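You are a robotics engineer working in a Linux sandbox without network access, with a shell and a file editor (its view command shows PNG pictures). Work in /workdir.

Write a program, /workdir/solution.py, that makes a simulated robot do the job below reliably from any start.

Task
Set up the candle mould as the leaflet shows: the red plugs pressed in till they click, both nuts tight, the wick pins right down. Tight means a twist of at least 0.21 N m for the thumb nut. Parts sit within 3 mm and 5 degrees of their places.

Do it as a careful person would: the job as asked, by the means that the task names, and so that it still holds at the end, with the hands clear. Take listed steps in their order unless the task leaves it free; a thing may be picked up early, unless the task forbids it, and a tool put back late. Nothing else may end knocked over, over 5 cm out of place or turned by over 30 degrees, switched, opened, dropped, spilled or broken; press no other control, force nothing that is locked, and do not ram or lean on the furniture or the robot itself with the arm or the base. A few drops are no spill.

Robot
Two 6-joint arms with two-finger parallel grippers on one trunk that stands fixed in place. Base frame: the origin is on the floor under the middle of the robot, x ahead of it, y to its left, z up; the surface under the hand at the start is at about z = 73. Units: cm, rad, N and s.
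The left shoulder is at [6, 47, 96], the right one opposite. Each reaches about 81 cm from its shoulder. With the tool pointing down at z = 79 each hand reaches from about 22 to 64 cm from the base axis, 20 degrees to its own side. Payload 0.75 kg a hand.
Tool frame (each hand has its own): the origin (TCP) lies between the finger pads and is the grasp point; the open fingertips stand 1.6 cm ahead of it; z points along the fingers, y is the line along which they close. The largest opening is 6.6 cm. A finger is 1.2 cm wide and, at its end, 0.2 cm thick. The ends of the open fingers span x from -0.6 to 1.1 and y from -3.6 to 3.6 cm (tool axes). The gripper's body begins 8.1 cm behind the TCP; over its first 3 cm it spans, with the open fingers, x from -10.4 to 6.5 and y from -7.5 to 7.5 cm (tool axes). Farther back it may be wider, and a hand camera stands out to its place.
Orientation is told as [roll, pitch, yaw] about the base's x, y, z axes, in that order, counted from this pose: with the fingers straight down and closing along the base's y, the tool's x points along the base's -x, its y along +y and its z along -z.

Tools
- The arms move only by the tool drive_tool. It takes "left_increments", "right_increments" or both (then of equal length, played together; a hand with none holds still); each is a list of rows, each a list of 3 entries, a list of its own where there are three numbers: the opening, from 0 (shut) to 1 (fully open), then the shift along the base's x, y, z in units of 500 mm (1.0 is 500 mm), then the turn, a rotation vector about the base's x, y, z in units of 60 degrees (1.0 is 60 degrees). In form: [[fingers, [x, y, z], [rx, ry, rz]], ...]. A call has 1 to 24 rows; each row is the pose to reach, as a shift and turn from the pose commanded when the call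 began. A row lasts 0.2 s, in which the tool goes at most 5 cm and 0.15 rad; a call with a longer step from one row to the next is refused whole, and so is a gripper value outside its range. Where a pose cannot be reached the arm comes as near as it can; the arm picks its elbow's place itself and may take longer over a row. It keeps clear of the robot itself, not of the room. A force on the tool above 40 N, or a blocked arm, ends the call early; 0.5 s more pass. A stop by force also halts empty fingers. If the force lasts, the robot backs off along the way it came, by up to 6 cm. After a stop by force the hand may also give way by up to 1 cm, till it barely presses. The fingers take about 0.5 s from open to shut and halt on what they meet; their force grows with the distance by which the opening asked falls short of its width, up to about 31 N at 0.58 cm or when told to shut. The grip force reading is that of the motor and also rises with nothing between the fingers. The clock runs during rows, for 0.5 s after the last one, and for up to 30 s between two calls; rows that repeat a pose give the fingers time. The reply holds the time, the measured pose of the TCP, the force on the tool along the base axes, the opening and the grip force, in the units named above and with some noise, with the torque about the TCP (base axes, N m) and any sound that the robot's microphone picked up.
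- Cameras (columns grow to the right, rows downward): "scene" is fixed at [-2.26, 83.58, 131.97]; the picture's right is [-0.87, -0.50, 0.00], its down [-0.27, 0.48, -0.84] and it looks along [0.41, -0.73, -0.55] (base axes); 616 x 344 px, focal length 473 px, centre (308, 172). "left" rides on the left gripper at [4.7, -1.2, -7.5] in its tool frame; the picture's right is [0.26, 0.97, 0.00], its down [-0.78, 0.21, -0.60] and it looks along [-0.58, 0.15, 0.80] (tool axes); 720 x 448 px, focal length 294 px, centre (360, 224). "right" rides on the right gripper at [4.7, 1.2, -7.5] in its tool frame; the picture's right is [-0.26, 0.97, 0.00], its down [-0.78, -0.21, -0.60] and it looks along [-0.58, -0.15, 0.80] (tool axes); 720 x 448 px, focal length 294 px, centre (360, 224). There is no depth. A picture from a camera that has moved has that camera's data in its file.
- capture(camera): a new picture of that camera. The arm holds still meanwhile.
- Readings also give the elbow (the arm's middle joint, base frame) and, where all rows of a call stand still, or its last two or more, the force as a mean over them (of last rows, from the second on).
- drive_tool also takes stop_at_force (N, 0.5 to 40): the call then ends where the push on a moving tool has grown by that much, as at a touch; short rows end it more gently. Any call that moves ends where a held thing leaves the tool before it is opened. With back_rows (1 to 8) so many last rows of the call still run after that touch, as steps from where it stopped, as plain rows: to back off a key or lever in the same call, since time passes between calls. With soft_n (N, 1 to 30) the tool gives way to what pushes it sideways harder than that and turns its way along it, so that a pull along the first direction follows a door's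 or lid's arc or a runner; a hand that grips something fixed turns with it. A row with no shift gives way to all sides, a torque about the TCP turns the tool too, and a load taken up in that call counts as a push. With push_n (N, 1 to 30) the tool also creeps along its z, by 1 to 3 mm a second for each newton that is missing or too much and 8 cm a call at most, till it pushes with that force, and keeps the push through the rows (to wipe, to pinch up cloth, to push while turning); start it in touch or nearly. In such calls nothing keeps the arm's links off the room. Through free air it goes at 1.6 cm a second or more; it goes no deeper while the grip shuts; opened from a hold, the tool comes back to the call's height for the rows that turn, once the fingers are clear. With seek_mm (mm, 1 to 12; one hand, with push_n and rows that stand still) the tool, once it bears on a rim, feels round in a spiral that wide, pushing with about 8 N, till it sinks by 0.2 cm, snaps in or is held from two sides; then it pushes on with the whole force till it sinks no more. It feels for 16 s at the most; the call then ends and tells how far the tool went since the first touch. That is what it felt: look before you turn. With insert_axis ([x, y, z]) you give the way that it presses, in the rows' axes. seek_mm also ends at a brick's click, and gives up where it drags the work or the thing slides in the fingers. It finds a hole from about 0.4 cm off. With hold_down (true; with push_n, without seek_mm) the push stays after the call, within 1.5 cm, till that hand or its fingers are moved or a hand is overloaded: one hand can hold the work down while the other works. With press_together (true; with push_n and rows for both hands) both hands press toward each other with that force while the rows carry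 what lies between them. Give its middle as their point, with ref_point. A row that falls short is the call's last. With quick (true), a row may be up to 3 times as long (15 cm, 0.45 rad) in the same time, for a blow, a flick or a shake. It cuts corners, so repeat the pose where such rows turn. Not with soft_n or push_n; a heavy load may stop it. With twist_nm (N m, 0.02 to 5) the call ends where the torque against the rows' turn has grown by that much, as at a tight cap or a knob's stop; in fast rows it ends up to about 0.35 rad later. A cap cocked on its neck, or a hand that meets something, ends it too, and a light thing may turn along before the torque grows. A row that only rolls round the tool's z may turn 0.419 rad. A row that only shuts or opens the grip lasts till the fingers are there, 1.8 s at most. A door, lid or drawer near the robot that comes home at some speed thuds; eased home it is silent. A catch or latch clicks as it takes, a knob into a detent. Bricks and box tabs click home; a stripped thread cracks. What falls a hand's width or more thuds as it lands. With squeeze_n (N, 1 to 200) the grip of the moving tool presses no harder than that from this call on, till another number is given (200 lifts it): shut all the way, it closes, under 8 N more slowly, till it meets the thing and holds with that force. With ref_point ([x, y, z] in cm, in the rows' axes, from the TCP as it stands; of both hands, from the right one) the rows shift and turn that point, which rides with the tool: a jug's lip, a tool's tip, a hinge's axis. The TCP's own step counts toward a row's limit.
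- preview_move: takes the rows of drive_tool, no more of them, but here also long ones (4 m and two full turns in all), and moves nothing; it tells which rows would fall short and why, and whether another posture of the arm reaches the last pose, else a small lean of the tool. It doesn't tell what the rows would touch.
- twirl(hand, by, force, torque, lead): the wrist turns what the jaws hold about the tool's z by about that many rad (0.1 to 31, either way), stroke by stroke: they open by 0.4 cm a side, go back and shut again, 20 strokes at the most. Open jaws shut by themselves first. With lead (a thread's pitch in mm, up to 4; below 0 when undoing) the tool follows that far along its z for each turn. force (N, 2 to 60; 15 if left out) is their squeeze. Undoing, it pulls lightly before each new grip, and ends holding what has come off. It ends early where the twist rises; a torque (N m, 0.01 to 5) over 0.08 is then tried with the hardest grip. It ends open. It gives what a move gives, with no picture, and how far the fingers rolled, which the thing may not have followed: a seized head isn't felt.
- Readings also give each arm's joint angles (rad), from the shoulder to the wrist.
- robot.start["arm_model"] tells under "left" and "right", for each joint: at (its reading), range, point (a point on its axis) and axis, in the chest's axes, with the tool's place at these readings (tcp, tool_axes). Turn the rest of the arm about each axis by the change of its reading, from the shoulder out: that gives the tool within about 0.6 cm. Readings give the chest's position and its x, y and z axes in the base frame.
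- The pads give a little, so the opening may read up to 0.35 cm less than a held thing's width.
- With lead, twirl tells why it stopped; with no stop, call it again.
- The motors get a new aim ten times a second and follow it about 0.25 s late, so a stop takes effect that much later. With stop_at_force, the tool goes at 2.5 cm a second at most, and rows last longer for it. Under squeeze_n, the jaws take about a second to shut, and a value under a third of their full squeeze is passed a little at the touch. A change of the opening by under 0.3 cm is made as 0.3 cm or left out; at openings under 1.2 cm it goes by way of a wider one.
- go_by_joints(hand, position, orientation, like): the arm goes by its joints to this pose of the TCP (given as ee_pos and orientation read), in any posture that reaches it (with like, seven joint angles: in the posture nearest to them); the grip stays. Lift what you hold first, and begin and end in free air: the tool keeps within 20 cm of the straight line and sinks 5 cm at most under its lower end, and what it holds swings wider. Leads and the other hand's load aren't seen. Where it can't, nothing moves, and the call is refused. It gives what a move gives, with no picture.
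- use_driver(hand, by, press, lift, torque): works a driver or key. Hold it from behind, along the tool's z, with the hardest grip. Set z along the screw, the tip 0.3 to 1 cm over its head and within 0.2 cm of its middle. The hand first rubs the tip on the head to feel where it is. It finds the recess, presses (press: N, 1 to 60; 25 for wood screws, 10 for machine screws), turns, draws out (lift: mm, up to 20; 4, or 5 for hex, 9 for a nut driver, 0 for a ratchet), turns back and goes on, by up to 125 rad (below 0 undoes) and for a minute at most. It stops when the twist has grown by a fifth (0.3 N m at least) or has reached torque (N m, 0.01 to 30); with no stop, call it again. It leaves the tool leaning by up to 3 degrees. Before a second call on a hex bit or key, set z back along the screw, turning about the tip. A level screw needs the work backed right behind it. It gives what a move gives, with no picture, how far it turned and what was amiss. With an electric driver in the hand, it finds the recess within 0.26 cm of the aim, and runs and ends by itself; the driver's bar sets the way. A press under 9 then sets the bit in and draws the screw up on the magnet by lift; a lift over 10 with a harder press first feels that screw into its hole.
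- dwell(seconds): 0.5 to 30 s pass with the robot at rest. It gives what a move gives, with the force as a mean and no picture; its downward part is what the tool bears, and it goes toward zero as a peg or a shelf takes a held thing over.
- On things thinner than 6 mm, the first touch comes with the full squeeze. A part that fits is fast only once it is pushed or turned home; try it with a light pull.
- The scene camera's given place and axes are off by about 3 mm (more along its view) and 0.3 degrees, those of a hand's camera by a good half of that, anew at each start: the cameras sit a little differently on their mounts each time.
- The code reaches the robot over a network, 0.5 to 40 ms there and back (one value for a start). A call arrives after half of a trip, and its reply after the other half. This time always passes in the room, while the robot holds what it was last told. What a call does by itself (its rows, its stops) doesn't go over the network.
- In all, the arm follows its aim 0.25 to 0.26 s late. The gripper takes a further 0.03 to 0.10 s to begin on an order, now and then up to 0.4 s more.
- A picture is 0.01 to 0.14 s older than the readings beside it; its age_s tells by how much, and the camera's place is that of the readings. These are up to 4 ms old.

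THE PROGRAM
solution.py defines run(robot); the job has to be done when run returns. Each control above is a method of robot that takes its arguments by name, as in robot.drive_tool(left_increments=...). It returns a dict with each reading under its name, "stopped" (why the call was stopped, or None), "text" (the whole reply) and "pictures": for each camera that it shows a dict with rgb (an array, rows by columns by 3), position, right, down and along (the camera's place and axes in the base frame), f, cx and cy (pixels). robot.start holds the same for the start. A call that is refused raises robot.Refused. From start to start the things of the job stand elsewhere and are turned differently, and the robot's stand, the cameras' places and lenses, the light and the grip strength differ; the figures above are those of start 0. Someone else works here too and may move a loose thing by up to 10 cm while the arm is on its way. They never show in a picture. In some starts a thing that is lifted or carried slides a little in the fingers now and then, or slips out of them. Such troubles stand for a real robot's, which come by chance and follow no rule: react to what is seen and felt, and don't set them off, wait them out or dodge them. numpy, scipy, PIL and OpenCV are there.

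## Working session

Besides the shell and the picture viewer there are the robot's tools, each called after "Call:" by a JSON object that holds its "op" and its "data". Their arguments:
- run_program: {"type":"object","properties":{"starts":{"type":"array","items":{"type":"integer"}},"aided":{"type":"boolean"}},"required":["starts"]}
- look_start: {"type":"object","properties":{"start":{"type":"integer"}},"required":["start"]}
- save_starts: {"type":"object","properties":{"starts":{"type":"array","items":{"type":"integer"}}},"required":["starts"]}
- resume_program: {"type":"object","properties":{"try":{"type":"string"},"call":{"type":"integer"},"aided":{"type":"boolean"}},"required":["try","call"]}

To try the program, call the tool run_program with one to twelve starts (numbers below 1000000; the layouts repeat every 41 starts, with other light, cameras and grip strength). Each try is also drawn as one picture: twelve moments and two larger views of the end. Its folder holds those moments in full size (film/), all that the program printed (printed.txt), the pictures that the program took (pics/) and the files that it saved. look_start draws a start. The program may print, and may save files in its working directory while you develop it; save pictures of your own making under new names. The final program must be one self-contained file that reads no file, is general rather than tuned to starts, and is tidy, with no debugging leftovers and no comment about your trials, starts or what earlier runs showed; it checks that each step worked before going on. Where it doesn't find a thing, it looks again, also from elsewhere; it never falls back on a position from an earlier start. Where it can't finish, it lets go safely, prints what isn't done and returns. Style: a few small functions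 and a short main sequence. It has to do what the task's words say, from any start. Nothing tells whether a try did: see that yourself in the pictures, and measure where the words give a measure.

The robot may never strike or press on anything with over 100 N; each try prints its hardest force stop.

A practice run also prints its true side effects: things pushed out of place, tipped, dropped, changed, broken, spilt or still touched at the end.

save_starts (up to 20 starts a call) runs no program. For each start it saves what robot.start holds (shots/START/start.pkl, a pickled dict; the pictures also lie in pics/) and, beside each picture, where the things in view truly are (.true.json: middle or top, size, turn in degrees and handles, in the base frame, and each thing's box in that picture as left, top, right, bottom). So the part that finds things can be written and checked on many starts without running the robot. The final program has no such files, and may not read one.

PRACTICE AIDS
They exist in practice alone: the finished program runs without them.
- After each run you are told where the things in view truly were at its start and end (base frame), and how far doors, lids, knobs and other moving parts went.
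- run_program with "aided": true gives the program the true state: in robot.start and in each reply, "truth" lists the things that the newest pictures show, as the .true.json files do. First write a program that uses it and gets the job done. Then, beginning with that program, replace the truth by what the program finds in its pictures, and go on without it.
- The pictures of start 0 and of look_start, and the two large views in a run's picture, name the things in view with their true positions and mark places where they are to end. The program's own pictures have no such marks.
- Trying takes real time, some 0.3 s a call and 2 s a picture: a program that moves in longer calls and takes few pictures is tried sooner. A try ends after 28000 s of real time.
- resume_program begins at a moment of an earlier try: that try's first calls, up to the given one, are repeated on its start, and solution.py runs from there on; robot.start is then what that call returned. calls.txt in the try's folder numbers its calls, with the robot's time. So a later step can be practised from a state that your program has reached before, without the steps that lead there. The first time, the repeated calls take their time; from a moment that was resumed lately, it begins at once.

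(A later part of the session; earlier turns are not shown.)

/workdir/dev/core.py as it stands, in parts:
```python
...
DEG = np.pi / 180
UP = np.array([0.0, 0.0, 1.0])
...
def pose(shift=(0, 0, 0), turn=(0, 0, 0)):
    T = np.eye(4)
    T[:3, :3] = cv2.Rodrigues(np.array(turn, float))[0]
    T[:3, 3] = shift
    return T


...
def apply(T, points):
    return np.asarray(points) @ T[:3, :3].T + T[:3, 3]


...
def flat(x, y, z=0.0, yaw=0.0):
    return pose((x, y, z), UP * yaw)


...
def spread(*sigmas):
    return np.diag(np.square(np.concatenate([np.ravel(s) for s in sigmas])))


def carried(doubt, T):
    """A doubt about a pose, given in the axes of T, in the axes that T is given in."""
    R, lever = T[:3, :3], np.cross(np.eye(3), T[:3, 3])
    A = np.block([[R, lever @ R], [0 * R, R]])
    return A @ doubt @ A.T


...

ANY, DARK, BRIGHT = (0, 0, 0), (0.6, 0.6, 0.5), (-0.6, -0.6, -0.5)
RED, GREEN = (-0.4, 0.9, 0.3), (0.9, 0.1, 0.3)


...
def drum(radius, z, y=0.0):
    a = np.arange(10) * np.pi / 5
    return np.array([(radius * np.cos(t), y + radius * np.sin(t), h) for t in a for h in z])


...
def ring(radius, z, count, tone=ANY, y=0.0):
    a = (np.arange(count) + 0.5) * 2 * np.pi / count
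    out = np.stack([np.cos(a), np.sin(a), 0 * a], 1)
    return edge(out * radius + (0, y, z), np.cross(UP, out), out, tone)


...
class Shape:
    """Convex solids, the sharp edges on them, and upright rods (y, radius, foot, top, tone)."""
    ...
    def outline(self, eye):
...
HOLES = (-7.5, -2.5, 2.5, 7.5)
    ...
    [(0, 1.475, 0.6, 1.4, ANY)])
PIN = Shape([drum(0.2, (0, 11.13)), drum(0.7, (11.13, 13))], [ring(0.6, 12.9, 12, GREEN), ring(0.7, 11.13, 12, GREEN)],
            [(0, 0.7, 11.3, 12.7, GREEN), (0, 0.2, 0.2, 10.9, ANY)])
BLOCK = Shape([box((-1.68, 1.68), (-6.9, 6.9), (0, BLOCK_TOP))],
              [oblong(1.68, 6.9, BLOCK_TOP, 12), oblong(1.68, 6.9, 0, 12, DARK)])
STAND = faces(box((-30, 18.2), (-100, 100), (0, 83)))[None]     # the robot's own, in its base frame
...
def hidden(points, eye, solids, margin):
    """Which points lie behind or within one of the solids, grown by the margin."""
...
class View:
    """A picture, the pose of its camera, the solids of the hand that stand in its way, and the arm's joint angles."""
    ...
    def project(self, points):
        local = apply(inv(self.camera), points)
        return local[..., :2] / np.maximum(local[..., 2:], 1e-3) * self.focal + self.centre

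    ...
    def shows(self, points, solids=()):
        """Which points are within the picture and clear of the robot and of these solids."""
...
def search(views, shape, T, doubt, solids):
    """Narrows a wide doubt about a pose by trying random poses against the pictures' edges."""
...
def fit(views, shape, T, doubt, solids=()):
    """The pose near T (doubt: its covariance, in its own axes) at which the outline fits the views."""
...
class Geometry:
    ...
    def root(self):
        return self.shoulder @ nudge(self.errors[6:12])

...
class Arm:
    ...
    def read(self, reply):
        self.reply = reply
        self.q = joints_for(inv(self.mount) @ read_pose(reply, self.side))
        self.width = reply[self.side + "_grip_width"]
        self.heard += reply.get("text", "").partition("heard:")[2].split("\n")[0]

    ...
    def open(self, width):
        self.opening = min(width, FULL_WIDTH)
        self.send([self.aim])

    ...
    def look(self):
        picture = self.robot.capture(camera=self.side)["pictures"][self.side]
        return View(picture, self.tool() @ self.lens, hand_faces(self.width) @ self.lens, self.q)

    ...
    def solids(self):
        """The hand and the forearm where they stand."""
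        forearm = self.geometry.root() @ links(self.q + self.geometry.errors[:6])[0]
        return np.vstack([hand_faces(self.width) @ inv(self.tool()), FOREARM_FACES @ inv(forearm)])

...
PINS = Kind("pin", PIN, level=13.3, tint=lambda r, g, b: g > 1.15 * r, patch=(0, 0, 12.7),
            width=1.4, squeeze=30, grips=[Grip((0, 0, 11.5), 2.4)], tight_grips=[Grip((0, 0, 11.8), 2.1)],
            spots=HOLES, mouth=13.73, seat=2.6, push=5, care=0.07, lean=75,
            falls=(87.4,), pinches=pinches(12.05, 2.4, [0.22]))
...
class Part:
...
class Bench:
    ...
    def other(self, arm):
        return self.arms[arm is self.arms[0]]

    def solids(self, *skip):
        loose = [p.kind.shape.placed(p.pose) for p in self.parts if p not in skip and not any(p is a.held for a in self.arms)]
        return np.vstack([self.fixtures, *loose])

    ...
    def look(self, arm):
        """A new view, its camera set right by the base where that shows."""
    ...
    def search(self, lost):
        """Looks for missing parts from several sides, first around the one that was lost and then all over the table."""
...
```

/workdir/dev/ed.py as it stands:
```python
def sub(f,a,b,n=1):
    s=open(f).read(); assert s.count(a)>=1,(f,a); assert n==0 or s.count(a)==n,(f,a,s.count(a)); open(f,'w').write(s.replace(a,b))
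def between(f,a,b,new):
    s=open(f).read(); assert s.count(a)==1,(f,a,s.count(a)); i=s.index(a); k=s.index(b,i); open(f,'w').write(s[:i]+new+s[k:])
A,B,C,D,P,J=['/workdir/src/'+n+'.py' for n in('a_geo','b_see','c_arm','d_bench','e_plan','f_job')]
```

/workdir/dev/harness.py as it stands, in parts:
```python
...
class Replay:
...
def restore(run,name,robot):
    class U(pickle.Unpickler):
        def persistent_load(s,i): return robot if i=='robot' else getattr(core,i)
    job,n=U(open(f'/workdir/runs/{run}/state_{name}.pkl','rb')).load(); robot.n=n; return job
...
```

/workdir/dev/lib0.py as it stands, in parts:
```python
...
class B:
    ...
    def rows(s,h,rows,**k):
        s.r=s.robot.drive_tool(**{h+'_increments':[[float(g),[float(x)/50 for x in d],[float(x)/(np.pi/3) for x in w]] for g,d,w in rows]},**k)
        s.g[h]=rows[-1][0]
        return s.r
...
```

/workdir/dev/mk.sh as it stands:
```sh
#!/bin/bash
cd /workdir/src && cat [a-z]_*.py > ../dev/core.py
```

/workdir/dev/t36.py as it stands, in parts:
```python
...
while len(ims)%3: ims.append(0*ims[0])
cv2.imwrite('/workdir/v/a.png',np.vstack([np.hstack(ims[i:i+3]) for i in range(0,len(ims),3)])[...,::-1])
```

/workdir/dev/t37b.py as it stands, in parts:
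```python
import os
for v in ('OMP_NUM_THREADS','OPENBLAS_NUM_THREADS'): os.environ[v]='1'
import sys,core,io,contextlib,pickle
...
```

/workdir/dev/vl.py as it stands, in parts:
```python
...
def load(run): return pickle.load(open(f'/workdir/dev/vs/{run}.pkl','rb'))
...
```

```bash
cd /workdir/dev; cat > t38.py <<'E'
import os
for v in ('OMP_NUM_THREADS','OPENBLAS_NUM_THREADS'): os.environ[v]='1'
import sys,core,io,contextlib,pickle,re
from harness import *
from core import *
cv2.setNumThreads(1)
# collects the views taken after each pin was let go, and the last two
out=[]
for run in sys.argv[1:]:
    r=Replay(run); j=restore(run,'pin',r); L=r.L
    n0=[int(re.search(r'call (\d+)',l).group(1)) for l in open(f'/workdir/runs/{run}/log.txt') if 'checkpoint tight' in l][0]
    a=j.arms[0]; o=(a.mount[:3,3]-a.geometry.root()[:3,3]); o=np.array([round((o[0]-.2)/5)*5+.2,round(o[1]/5)*5,73])
    last={}; state={}
    pins=[p for p in j.parts if p.kind is PINS]; rest=[p for p in j.parts if p.kind is not PINS]
    for n,(name,k,rep) in enumerate(L):
        for s in ('left','right'):
            if s+'_ee_pos' in rep: last[s]=rep
        if name!='capture' or n<n0: continue
        for t in rep['truth']:
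            if t['name']=='wick pin':
                c=np.array(t['centre'])-o
                for y in HOLES:
                    if norm(c[:2]-(0,y))<0.8 and c[2]<12: state[y]=c[2]-9.1
        arm=j.arms[k['camera']=='right']
        for x in j.arms: x.read(last[x.side])
        if arm.width<2 or j.other(arm).width<2 or not state: continue
        j.parts=rest+[Part(PINS,flat(0,y,2.6+h)) for y,h in state.items()]
        r.k=n-1; v=j.look(arm)
        for p in j.parts[len(rest):]:
            if v.shows(apply(p.pose,[(0,0,12.5)]))[0] and norm(v.camera[:3,3]-apply(p.pose,(0,0,12.5)))<30:
                out.append((run,n,dict(rgb=v.rgb,f=v.focal,cx=v.centre[0]+.5,cy=v.centre[1]+.5),v.camera,v.screens,p.pose,j.solids(p)))
    print(run,len(out),flush=True)
pickle.dump(out,open('/workdir/dev/bg/pins.pkl','wb'))
E
python t38.py 029_start59 029_start0 029_start14 029_start15 029_start20 029_start21 029_start28 029_start47 029_start74; cat > t39.py <<'E'
import os
for v in ('OMP_NUM_THREADS','OPENBLAS_NUM_THREADS'): os.environ[v]='1'
import sys,core,pickle
from harness import *
from core import *
D=pickle.load(open('/workdir/dev/bg/pins.pkl','rb')); ims=[]
for run,n,pic,cam,scr,T,S in D[:3]+D[3::len(D)//21][:21]:
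    v=View(pic,cam,scr); c=v.project(apply(T,(0,0,12))); h=int(1.9*v.focal/norm(cam[:3,3]-apply(T,(0,0,12)))); k=120/h
    M=np.array([[k,0,120-k*c[0]],[0,k,120-k*c[1]]]); im=cv2.warpAffine(v.rgb,M,(240,240),flags=cv2.INTER_CUBIC)
    eye=apply(inv(T),cam[:3,3]); rows=PIN.outline(eye); vis=~hidden(rows[:,:3],eye,PIN.faces,-0.03)&v.shows(apply(T,rows[:,:3]),[S])
    for p,s in zip(v.project(apply(T,rows[:,:3])),vis):
        cv2.circle(im,tuple(int(x) for x in np.rint(M@np.r_[p,1])),1,(255,255,0) if s else (255,0,0),-1)
    cv2.putText(im,f'{run[4:]}:{n} {T[2,3]-2.6:.1f}',(3,14),0,.45,(255,255,255),1); ims.append(im)
cv2.imwrite('/workdir/v/a.png',np.vstack([np.hstack(ims[i:i+6]) for i in range(0,24,6)])[...,::-1])
E
python t39.py
```

```text
029_start59 8
029_start0 21
029_start14 28
029_start15 35
029_start20 42
029_start21 49
029_start28 56
029_start47 64
029_start74 71
```

View /workdir/v/a.png

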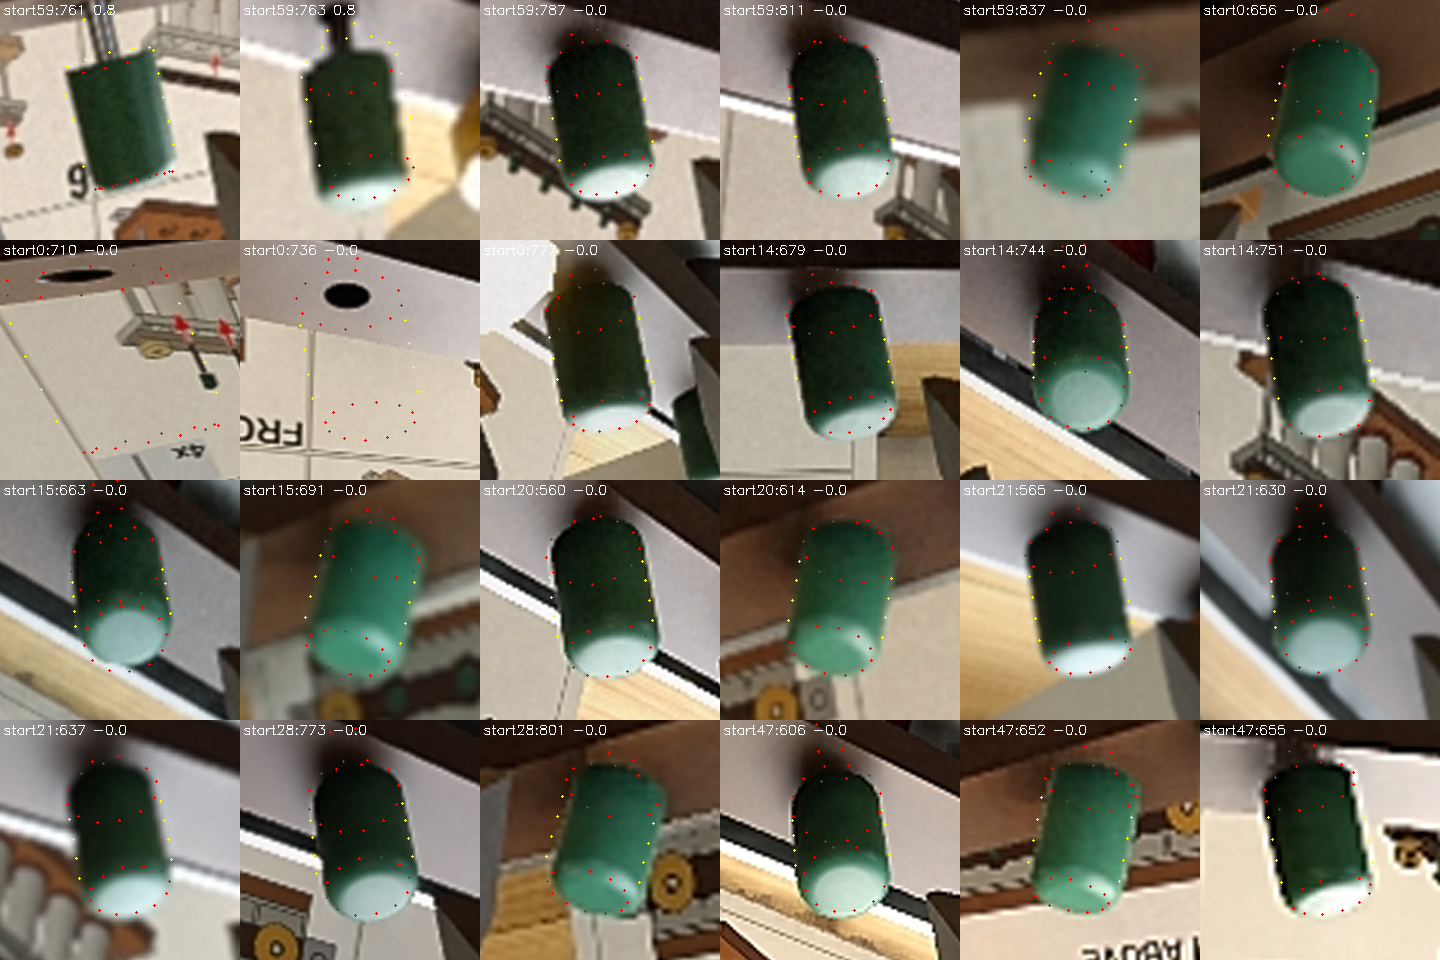

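```bash
cd /workdir/dev; cat > e32.py <<'E'
from ed import *
sub(A,'''PIN = Shape([drum(0.2, (0, 11.13)), drum(0.7, (11.13, 13))], [ring(0.6, 12.9, 12, GREEN), ring(0.7, 11.13, 12, GREEN)],
            [(0, 0.7, 11.3, 12.7, GREEN), (0, 0.2, 0.2, 10.9, ANY)])''','''PIN = Shape(
    [drum(0.2, (0, 11.13)), drum(0.7, (11.13, 13))],
    [ring(0.61, 12.98, 16), ring(0.7, 11.13, 12, GREEN)],
    [(0, 0.7, 11.3, 12.7, GREEN), (0, 0.2, 0.2, 10.9, ANY)])''')
sub(A,'''RED, GREEN = (-0.4, 0.9, 0.3), (0.9, 0.1, 0.3)
''','')
sub(A,'ANY, DARK, BRIGHT = (0, 0, 0), (0.6, 0.6, 0.5), (-0.6, -0.6, -0.5)','ANY, DARK, GREEN = (0, 0, 0), (0.6, 0.6, 0.5), (0.9, 0.1, 0.3)')
E
grep -n "BRIGHT\|RED\b" ../src/*.py; python e32.py; bash mk.sh; cat > t40.py <<'E'
import os
for v in ('OMP_NUM_THREADS','OPENBLAS_NUM_THREADS'): os.environ[v]='1'
import sys,core,pickle
from harness import *
from core import *
D=pickle.load(open('/workdir/dev/bg/pins.pkl','rb'))
def judge(views,T,S,side=0.15):
    near=fit(views,PIN,T,spread([side,side,0.15],[0.7*DEG]*2,side/13),[S])
    far=max((fit(views,PIN,pose(UP*z)@T,spread([side,side,0.35],[2.5*DEG]*2,side/13),[S]) for z in (0,0.7,1.4)),key=lambda f:f.match)
    return near,far
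for run,n,pic,cam,scr,T,S in D:
    v=View(pic,cam,scr); s=''
    for d in (0,0.5,0.9):
        U=flat(0,T[1,3],T[2,3]-d); a,b=judge([v],U,S)
        s+=' | %.2f/%d z %5.2f  far %.2f/%d z %5.2f'%(a.match,a.count,(a.pose-U)[2,3],b.match,b.count,(b.pose-U)[2,3])
    print('%-12s %d'%(run[4:],n),s)
E
python t40.py
```

```text
../src/a_geo.py:100:ANY, DARK, BRIGHT = (0, 0, 0), (0.6, 0.6, 0.5), (-0.6, -0.6, -0.5)
../src/a_geo.py:101:RED, GREEN = (-0.4, 0.9, 0.3), (0.9, 0.1, 0.3)
../src/d_bench.py:139:UNEXPLORED = np.array([faces(box((-80, 80), (-120, 120), (0, 15.5))),
../src/d_bench.py:157:        self.fixtures = UNEXPLORED
../src/d_bench.py:268:                                   LEAFLET.placed(leaflet.pose) if leaflet.match > 0.7 else UNEXPLORED[1:]])
start59      761  | 0.73/33 z -0.02  far 0.84/25 z -0.03 | 0.70/33 z  0.48  far 0.88/25 z  0.47 | 0.34/24 z -0.02  far 0.88/24 z  0.86
start59      763  | 0.70/33 z  0.08  far 0.90/31 z -0.15 | 0.44/31 z  0.09  far 0.81/31 z  0.18 | 0.36/24 z  0.12  far 0.87/31 z  0.67
start59      787  | 0.75/24 z -0.05  far 0.87/23 z -0.23 | 0.92/24 z  0.31  far 0.91/22 z  0.23 | 0.35/20 z  0.25  far 0.91/22 z  0.59
start59      811  | 0.75/24 z -0.05  far 0.77/22 z -0.22 | 0.73/22 z  0.25  far 0.82/22 z  0.15 | 0.32/20 z  0.08  far 0.86/22 z  0.44
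start59      834  | 0.68/28 z  0.10  far 0.75/24 z  0.01 | 0.62/24 z  0.27  far 0.67/24 z  0.68 | 0.39/20 z  0.04  far 0.75/20 z  0.20
start59      837  | 0.59/34 z  0.12  far 0.61/35 z  0.26 | 0.56/32 z  0.28  far 0.53/34 z  0.48 | 0.41/32 z  0.16  far 0.81/32 z  0.51
start59      837  | 0.67/24 z -0.08  far 0.75/24 z  0.01 | 0.62/24 z  0.26  far 0.75/24 z  0.34 | 0.52/22 z  0.47  far 0.75/24 z  0.81
start59      840  | 0.54/24 z  0.05  far 0.79/24 z -0.22 | 0.68/22 z  0.24  far 0.86/22 z  0.05 | 0.51/20 z  0.13  far 0.90/21 z  0.34
start0       652  | 0.75/24 z -0.08  far 0.92/24 z -0.23 | 0.75/24 z  0.31  far 0.95/22 z  0.23 | 0.43/20 z  0.31  far 1.00/22 z  0.60
start0       656  | 0.62/24 z -0.04  far 0.58/24 z -0.01 | 0.62/22 z  0.15  far 0.59/24 z  0.28 | 0.55/20 z  0.26  far 0.62/22 z  0.51
start0       677  | 0.62/24 z -0.00  far 0.57/31 z  0.87 | 0.64/22 z  0.21  far 0.62/24 z  0.25 | 0.62/22 z  0.31  far 0.59/22 z  0.52
start0       679  | 0.83/24 z -0.04  far 0.88/24 z -0.05 | 0.83/24 z  0.26  far 0.88/24 z  0.51 | 0.47/20 z  0.07  far 0.88/24 z  1.00
start0       710  | 0.63/33 z  0.56  far 0.65/31 z  0.64 | 0.42/18 z -0.48  far 0.62/32 z  1.14 | 0.46/18 z -0.10  far 0.65/31 z  1.54
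start0       710  | 0.88/24 z -0.12  far 0.92/24 z -0.12 | 0.88/24 z  0.37  far 0.92/24 z  0.38 | 0.38/20 z -0.01  far 0.92/24 z  0.78
start0       710  | 0.88/24 z -0.08  far 0.88/24 z -0.09 | 0.92/24 z  0.40  far 0.92/24 z  0.41 | 0.28/20 z  0.05  far 0.92/24 z  0.81
start0       736  | 0.25/31 z  0.19  far 0.48/31 z  0.37 | 0.28/20 z -0.22  far 0.48/31 z  0.83 | 0.31/20 z -0.01  far 0.52/25 z  0.98
start0       736  | 1.00/6 z  0.00  far 1.00/6 z  0.00 | 0.73/12 z  0.21  far 0.69/13 z  0.65 | 0.29/20 z  0.00  far 0.65/11 z  1.49
start0       736  | 0.88/24 z -0.08  far 0.92/24 z -0.18 | 0.92/24 z  0.34  far 0.92/24 z  0.30 | 0.45/22 z  0.41  far 0.92/24 z  0.68
start0       777  | 0.70/24 z -0.03  far 0.96/24 z -0.23 | 0.75/24 z  0.30  far 1.00/22 z  0.23 | 0.39/20 z  0.29  far 1.00/22 z  0.60
start0       781  | 0.83/24 z -0.02  far 0.88/24 z  0.16 | 0.83/24 z  0.26  far 0.83/24 z  0.49 | 0.48/20 z  0.07  far 0.88/24 z  1.01
start0       784  | 0.83/24 z -0.04  far 0.96/24 z -0.18 | 0.88/24 z  0.33  far 0.96/24 z  0.35 | 0.45/22 z  0.33  far 0.96/24 z  0.69
start14      679  | 0.79/24 z -0.00  far 0.79/24 z -0.11 | 0.50/22 z  0.05  far 0.83/24 z  0.35 | 0.45/22 z  0.33  far 0.79/24 z  0.78
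start14      703  | 0.71/24 z -0.09  far 0.67/24 z  0.06 | 0.68/22 z  0.16  far 0.62/24 z  0.39 | 0.42/20 z -0.01  far 0.75/20 z  0.16
start14      723  | 0.75/24 z -0.06  far 0.82/22 z -0.08 | 0.73/22 z  0.16  far 0.65/20 z -0.26 | 0.60/20 z  0.29  far 0.89/18 z -0.09
start14      744  | 0.75/24 z -0.04  far 0.74/31 z  0.12 | 0.68/22 z  0.12  far 0.77/31 z  0.69 | 0.59/20 z  0.18  far 0.78/27 z  0.98
start14      748  | 0.75/24 z -0.07  far 0.88/24 z -0.02 | 0.79/24 z  0.30  far 0.88/24 z  0.52 | 0.50/22 z  0.48  far 0.88/24 z  0.84
start14      748  | 0.83/24 z -0.08  far 0.69/33 z  0.34 | 0.64/22 z  0.20  far 0.83/24 z  0.35 | 0.68/22 z  0.45  far 0.83/24 z  0.70
start14      751  | 0.75/24 z -0.06  far 0.83/24 z -0.21 | 0.77/22 z  0.22  far 0.82/22 z  0.11 | 0.49/20 z  0.09  far 0.86/22 z  0.62
start15      614  | 0.66/24 z -0.03  far 1.00/22 z -0.33 | 0.86/22 z  0.20  far 1.00/22 z  0.08 | 0.36/20 z  0.05  far 1.00/22 z  0.54
start15      638  | 0.75/24 z  0.01  far 0.82/22 z -0.17 | 0.77/22 z  0.22  far 0.83/24 z  0.43 | 0.49/20 z  0.00  far 0.85/20 z  0.26
start15      663  | 0.83/24 z -0.04  far 0.83/24 z -0.19 | 0.77/22 z  0.13  far 0.83/24 z  0.37 | 0.65/20 z  0.18  far 0.83/18 z -0.16
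start15      688  | 0.71/24 z  0.01  far 0.71/24 z -0.06 | 0.66/22 z  0.11  far 0.71/24 z  0.54 | 0.60/20 z  0.13  far 0.69/24 z  0.76
start15      691  | 0.65/24 z -0.04  far 0.75/24 z  0.08 | 0.59/22 z  0.15  far 0.65/24 z  0.36 | 0.55/20 z  0.30  far 0.69/24 z  0.91
start15      691  | 0.58/24 z -0.11  far 0.74/31 z  0.41 | 0.59/22 z  0.13  far 0.59/22 z  0.16 | 0.59/22 z  0.35  far 0.69/31 z  1.23
start15      694  | 0.75/24 z -0.04  far 0.95/22 z -0.30 | 0.68/22 z  0.19  far 0.92/24 z  0.29 | 0.36/20 z  0.05  far 0.91/22 z  0.53
start20      539  | 0.92/24 z -0.01  far 0.96/24 z -0.14 | 0.83/24 z  0.34  far 0.96/24 z  0.31 | 0.32/20 z  0.21  far 0.96/24 z  0.67
start20      560  | 0.70/24 z  0.02  far 0.91/22 z -0.38 | 0.68/22 z  0.23  far 0.91/22 z -0.02 | 0.44/20 z  0.07  far 0.95/22 z  0.47
start20      586  | 0.88/24 z  0.04  far 0.83/24 z -0.08 | 0.86/22 z  0.27  far 0.86/22 z  0.19 | 0.42/20 z  0.00  far 0.88/24 z  0.76
start20      610  | 0.71/24 z -0.04  far 0.77/24 z -0.22 | 0.73/22 z  0.13  far 0.76/20 z  0.06 | 0.85/20 z  0.30  far 0.75/22 z  0.60
start20      614  | 0.83/24 z -0.07  far 0.79/24 z -0.01 | 0.76/22 z  0.18  far 0.85/24 z  0.27 | 0.62/22 z  0.34  far 0.83/24 z  0.78
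start20      614  | 0.61/24 z -0.03  far 0.71/24 z  0.11 | 0.59/22 z  0.17  far 0.74/31 z  0.98 | 0.55/22 z  0.39  far 0.70/24 z  0.95
start20      617  | 0.71/24 z -0.01  far 0.89/22 z -0.28 | 0.68/22 z  0.24  far 0.99/22 z  0.04 | 0.49/20 z  0.11  far 0.99/21 z  0.32
start21      565  | 0.88/24 z -0.10  far 0.92/24 z -0.20 | 0.92/24 z  0.27  far 0.92/24 z  0.25 | 0.37/20 z  0.24  far 0.92/24 z  0.68
start21      588  | 0.67/24 z -0.05  far 0.82/22 z -0.31 | 0.64/22 z  0.23  far 0.86/22 z  0.08 | 0.33/20 z  0.11  far 0.91/22 z  0.41
start21      610  | 0.58/24 z -0.06  far 0.64/22 z -0.27 | 0.63/22 z  0.18  far 0.64/22 z  0.02 | 0.32/20 z  0.01  far 0.80/20 z  0.27
start21      630  | 0.62/24 z -0.04  far 0.53/31 z  0.40 | 0.55/22 z  0.13  far 0.65/20 z -0.25 | 0.40/18 z -0.06  far 0.87/18 z -0.19
start21      634  | 0.67/24 z -0.02  far 0.67/24 z  0.06 | 0.77/22 z  0.22  far 0.62/24 z  0.36 | 0.45/22 z  0.36  far 0.67/24 z  0.90
start21      634  | 0.64/24 z -0.06  far 0.65/31 z  0.36 | 0.59/22 z  0.19  far 0.67/31 z  0.95 | 0.59/22 z  0.40  far 0.64/24 z  0.86
start21      637  | 0.67/24 z -0.01  far 0.82/22 z -0.25 | 0.77/22 z  0.23  far 0.86/22 z  0.06 | 0.37/20 z  0.09  far 0.91/22 z  0.35
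start28      721  | 0.62/24 z  0.00  far 0.91/22 z -0.24 | 0.71/24 z  0.31  far 0.95/22 z  0.21 | 0.32/20 z  0.26  far 1.00/22 z  0.57
start28      752  | 0.75/24 z -0.00  far 0.83/24 z -0.19 | 0.71/24 z  0.32  far 0.91/22 z  0.16 | 0.37/20 z  0.13  far 0.87/24 z  0.68
start28      773  | 0.71/24 z -0.02  far 0.58/24 z  0.19 | 0.64/22 z  0.23  far 0.80/20 z -0.16 | 0.33/20 z  0.03  far 0.75/20 z  0.22
start28      797  | 0.67/24 z  0.01  far 0.69/32 z  0.13 | 0.50/22 z  0.16  far 0.73/22 z  0.01 | 0.42/20 z -0.04  far 0.75/20 z  0.22
start28      801  | 0.67/24 z -0.02  far 0.75/24 z  0.06 | 0.73/22 z  0.25  far 0.69/30 z  0.57 | 0.51/20 z  0.03  far 0.71/24 z  0.84
start28      801  | 0.61/24 z -0.04  far 0.79/26 z  0.11 | 0.61/22 z  0.18  far 0.77/31 z  0.66 | 0.50/22 z  0.36  far 0.73/31 z  1.18
start28      804  | 0.71/24 z -0.04  far 0.95/22 z -0.30 | 0.73/22 z  0.24  far 0.95/22 z  0.05 | 0.51/20 z  0.14  far 1.00/22 z  0.35
start47      582  | 0.67/24 z -0.05  far 0.61/31 z  0.24 | 0.68/22 z  0.21  far 0.73/22 z  0.05 | 0.41/20 z  0.01  far 0.75/20 z  0.23
start47      606  | 0.75/24 z -0.04  far 0.79/24 z -0.16 | 0.86/22 z  0.18  far 0.83/24 z  0.39 | 0.32/18 z -0.05  far 0.79/24 z  0.87
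start47      627  | 0.79/24 z -0.04  far 0.75/31 z  0.28 | 0.49/22 z  0.07  far 0.79/24 z  0.55 | 0.50/20 z  0.12  far 0.62/24 z  0.72
start47      649  | 0.71/24 z -0.03  far 0.75/31 z  0.47 | 0.68/22 z  0.07  far 0.77/22 z  0.15 | 0.60/20 z  0.09  far 0.75/24 z  0.69
start47      652  | 0.67/24 z -0.06  far 0.66/24 z  0.06 | 0.62/24 z  0.29  far 0.80/22 z  0.21 | 0.59/22 z  0.60  far 0.71/22 z  0.66
start47      652  | 0.75/24 z -0.06  far 0.83/24 z -0.14 | 0.57/23 z  0.24  far 0.79/24 z  0.30 | 0.51/22 z  0.44  far 0.79/24 z  0.73
start47      655  | 1.00/24 z -0.08  far 1.00/24 z -0.19 | 1.00/24 z  0.30  far 1.00/22 z  0.22 | 0.55/20 z  0.30  far 1.00/22 z  0.57
start47      655  | 0.88/24 z -0.05  far 0.96/24 z -0.18 | 0.83/24 z  0.31  far 0.96/24 z  0.36 | 0.82/22 z  0.60  far 0.96/24 z  0.68
start74      648  | 0.75/24 z -0.06  far 0.79/24 z -0.16 | 0.75/24 z  0.30  far 0.82/22 z  0.21 | 0.38/20 z  0.18  far 0.86/22 z  0.54
start74      669  | 0.71/24 z  0.00  far 0.68/22 z -0.25 | 0.68/22 z  0.25  far 0.77/22 z  0.05 | 0.35/20 z  0.03  far 0.80/20 z  0.32
start74      694  | 0.63/24 z  0.02  far 0.71/24 z -0.16 | 0.73/22 z  0.19  far 0.73/22 z  0.10 | 0.75/20 z  0.31  far 0.80/20 z  0.24
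start74      717  | 0.79/24 z -0.04  far 0.76/31 z  0.08 | 0.73/22 z  0.11  far 0.64/24 z  0.43 | 0.55/20 z  0.22  far 0.83/18 z -0.23
start74      721  | 0.79/24 z -0.04  far 0.88/24 z -0.16 | 0.59/22 z  0.23  far 0.88/24 z  0.37 | 0.55/20 z  0.20  far 0.79/24 z  0.86
start74      721  | 0.67/24 z -0.06  far 0.92/25 z  0.16 | 0.67/24 z  0.23  far 0.83/24 z  0.39 | 0.64/22 z  0.47  far 0.81/28 z  1.03
start74      724  | 0.75/24 z -0.09  far 0.82/22 z -0.30 | 0.73/22 z  0.19  far 0.91/22 z  0.03 | 0.46/20 z  0.07  far 0.90/20 z  0.30
```

```bash
cd /workdir/dev; cat > t40.py <<'E'
import os
for v in ('OMP_NUM_THREADS','OPENBLAS_NUM_THREADS'): os.environ[v]='1'
import sys,core,pickle
from harness import *
from core import *
D=[d for d in pickle.load(open('/workdir/dev/bg/pins.pkl','rb'))]
D=[d for i,d in enumerate(D) if i not in (0,1,5,12,15,16)]
V=[View(d[2],d[3],d[4]) for d in D]
def shape(r,z,R=0.7,n=16):
    return Shape([drum(0.2,(0,11.13)),drum(min(0.7,r+.02),(11.13,z+.02))],[ring(r,z,n),ring(0.7,11.13,12,GREEN)],[(0,R,11.3,12.7,GREEN),(0,0.2,0.2,10.9,ANY)])
pv=pose(UP*11.13)
def dbt(side,z,t): return carried(spread([side,side,z],[t*DEG]*2,side/13),pv)
if sys.argv[1]=='tune':
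  for r in (0.5,0.55,0.6,0.65):
    for z in (12.8,12.9,13.0):
        S=shape(r,z); F=[fit([v],S,flat(0,d[5][1,3],2.6),dbt(0.1,0.15,0.7),[d[6]]) for v,d in zip(V,D)]
        Z=np.array([f.pose[2,3]-2.6 for f in F]); print(r,z,'match %.2f min %.2f  z %.2f sd %.2f'%(np.mean([f.match for f in F]),min(f.match for f in F),Z.mean(),Z.std()),flush=True)
else:
  S=shape(float(sys.argv[1]),float(sys.argv[2]))
  for side in (0.15,0.08):
   for dz in (0,0.5,0.9):
    R=[]
    for v,d in zip(V,D):
        T=flat(0,d[5][1,3],2.6-dz); so=d[6]@pose(UP*dz)
        near=fit([v],S,T,dbt(side,0.15,0.7),[so]); far=max((fit([v],S,pose(UP*z)@T,dbt(side,0.35,2.5),[so]) for z in (0,0.8)),key=lambda f:f.match)
        f=far if far.match>near.match+0.07 else near
        R.append((abs(f.pose[2,3]-T[2,3]),f.match,near.match))
    R=np.array(R); print(side,dz,'flagged %d of %d'%((R[:,0]>0.3).sum(),len(R)),'err pct',np.percentile(R[:,0],[0,10,50,90,100]),'match',np.percentile(R[:,1],[0,10,50]),'near',np.percentile(R[:,2],[0,10,50,90,100]),flush=True)
E
python t40.py tune
```

```text
0.5 12.8 match 0.74 min 0.49  z 0.16 sd 0.04
0.5 12.9 match 0.82 min 0.45  z 0.08 sd 0.05
0.5 13.0 match 0.86 min 0.59  z 0.00 sd 0.05
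0.55 12.8 match 0.71 min 0.36  z 0.14 sd 0.06
0.55 12.9 match 0.78 min 0.49  z 0.07 sd 0.04
0.55 13.0 match 0.80 min 0.49  z -0.01 sd 0.05
0.6 12.8 match 0.67 min 0.46  z 0.11 sd 0.06
0.6 12.9 match 0.71 min 0.50  z 0.04 sd 0.05
0.6 13.0 match 0.72 min 0.46  z -0.04 sd 0.06
0.65 12.8 match 0.72 min 0.50  z 0.07 sd 0.05
0.65 12.9 match 0.72 min 0.50  z -0.00 sd 0.06
0.65 13.0 match 0.71 min 0.46  z -0.06 sd 0.08
```

```bash
cd /workdir/dev; python t40.py 0.5 13.0 > bg/a.txt & python t40.py 0.47 13.0; wait; cat bg/a.txt; sed -n 341,355p ../runs/029_start59/log.txt | cut -c1-200
```

```text
0.15 0 flagged 0 of 65 err pct [0.   0.01 0.03 0.07 0.12] match [0.62 0.7  0.83] near [0.62 0.67 0.83 0.92 1.  ]
0.15 0.5 flagged 57 of 65 err pct [0.03 0.29 0.4  0.62 0.69] match [0.55 0.66 0.82] near [0.34 0.61 0.77 0.86 0.97]
0.15 0.9 flagged 61 of 65 err pct [0.13 0.59 0.87 0.96 1.06] match [0.51 0.67 0.77] near [0.22 0.39 0.64 0.79 0.94]
0.08 0 flagged 0 of 65 err pct [0.   0.01 0.04 0.09 0.14] match [0.55 0.69 0.83] near [0.52 0.67 0.82 0.96 1.  ]
0.08 0.5 flagged 61 of 65 err pct [0.1  0.37 0.45 0.58 0.67] match [0.5  0.66 0.8 ] near [0.37 0.6  0.75 0.88 1.  ]
0.08 0.9 flagged 64 of 65 err pct [0.07 0.72 0.89 0.97 1.04] match [0.51 0.65 0.76] near [0.15 0.32 0.46 0.75 0.86]
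0.15 0 flagged 0 of 65 err pct [0.   0.   0.03 0.07 0.12] match [0.61 0.73 0.88] near [0.59 0.73 0.88 0.98 1.  ]
0.15 0.5 flagged 58 of 65 err pct [0.1  0.3  0.39 0.54 0.75] match [0.58 0.67 0.85] near [0.44 0.64 0.81 0.91 1.  ]
0.15 0.9 flagged 65 of 65 err pct [0.53 0.61 0.81 0.91 1.  ] match [0.58 0.68 0.82] near [0.25 0.38 0.65 0.87 0.97]
0.08 0 flagged 0 of 65 err pct [0.   0.01 0.04 0.1  0.14] match [0.57 0.71 0.88] near [0.57 0.7  0.88 0.98 1.  ]
0.08 0.5 flagged 63 of 65 err pct [0.22 0.37 0.44 0.52 0.81] match [0.57 0.68 0.84] near [0.39 0.6  0.84 0.92 1.  ]
0.08 0.9 flagged 65 of 65 err pct [0.67 0.78 0.88 0.96 1.09] match [0.56 0.66 0.82] near [0.19 0.32 0.44 0.81 0.99]
  pick pin [  8.  -29.7   0.6] right tilt 66 0 hd 41 to [0.  7.5 2.6] hd 24 cost 1.7 t 1580.6 call 734
    located [-0.13 -0.06 -0.03] 0.67 23 others []
       settle [0.7]
    width 1.25 33.0 off [0.4  0.03 0.09]
    in hand [1.  0.7 0.1] [ 0.3 -0.6 -0. ] [0.64, 0.68] 58 base [(0.0, 0), (0.94, 27)] [-0.  0. -0.] 
         true-est [ 1.6 -0.1 -1.2] -106.0 1
       settle [3.4, 1.2, 0.2]
      probe [ 0.03  0.07 13.17] [ 0.1 -0.2  0.4] [0.2, -0.7, 1.2] 1.25 4
      down [0.29 0.25 3.63] [ 0.1 -0.6  0. ] [-7.4, -8.2, 6.7] 1.25 4
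      5 [0.24 0.2  3.36] [-0.1 -0.7  0.2] [-4.4, -4.3, 10.8] 1.25 4
      9 [0.25 0.19 3.31] [-0.2 -0.7  0.3] [-5.1, -5.6, 15.2] 1.25 4
      13 [0.24 0.2  3.2 ] [-0.1 -0.6 -0. ] [-4.9, -4.2, 18.2] 1.25 4
      17 [0.14 0.17 2.62] [-0.2 -0.2  0.1] [0.3, 1.6, 19.4] 1.28 4
    check pin [ 0.4 -0.2  7.9] [-0.1  2.6 -0. ] 0.34 0.88 17 error 0.81         true-est [-4. -2.  8.] -112.0 8
    check pin [ 0.2 -0.   0. ] [-0.   1.2  0. ] 0.52 0.63 16 error 0.02         true-est [-4. -2.  8.] -112.0 8
```

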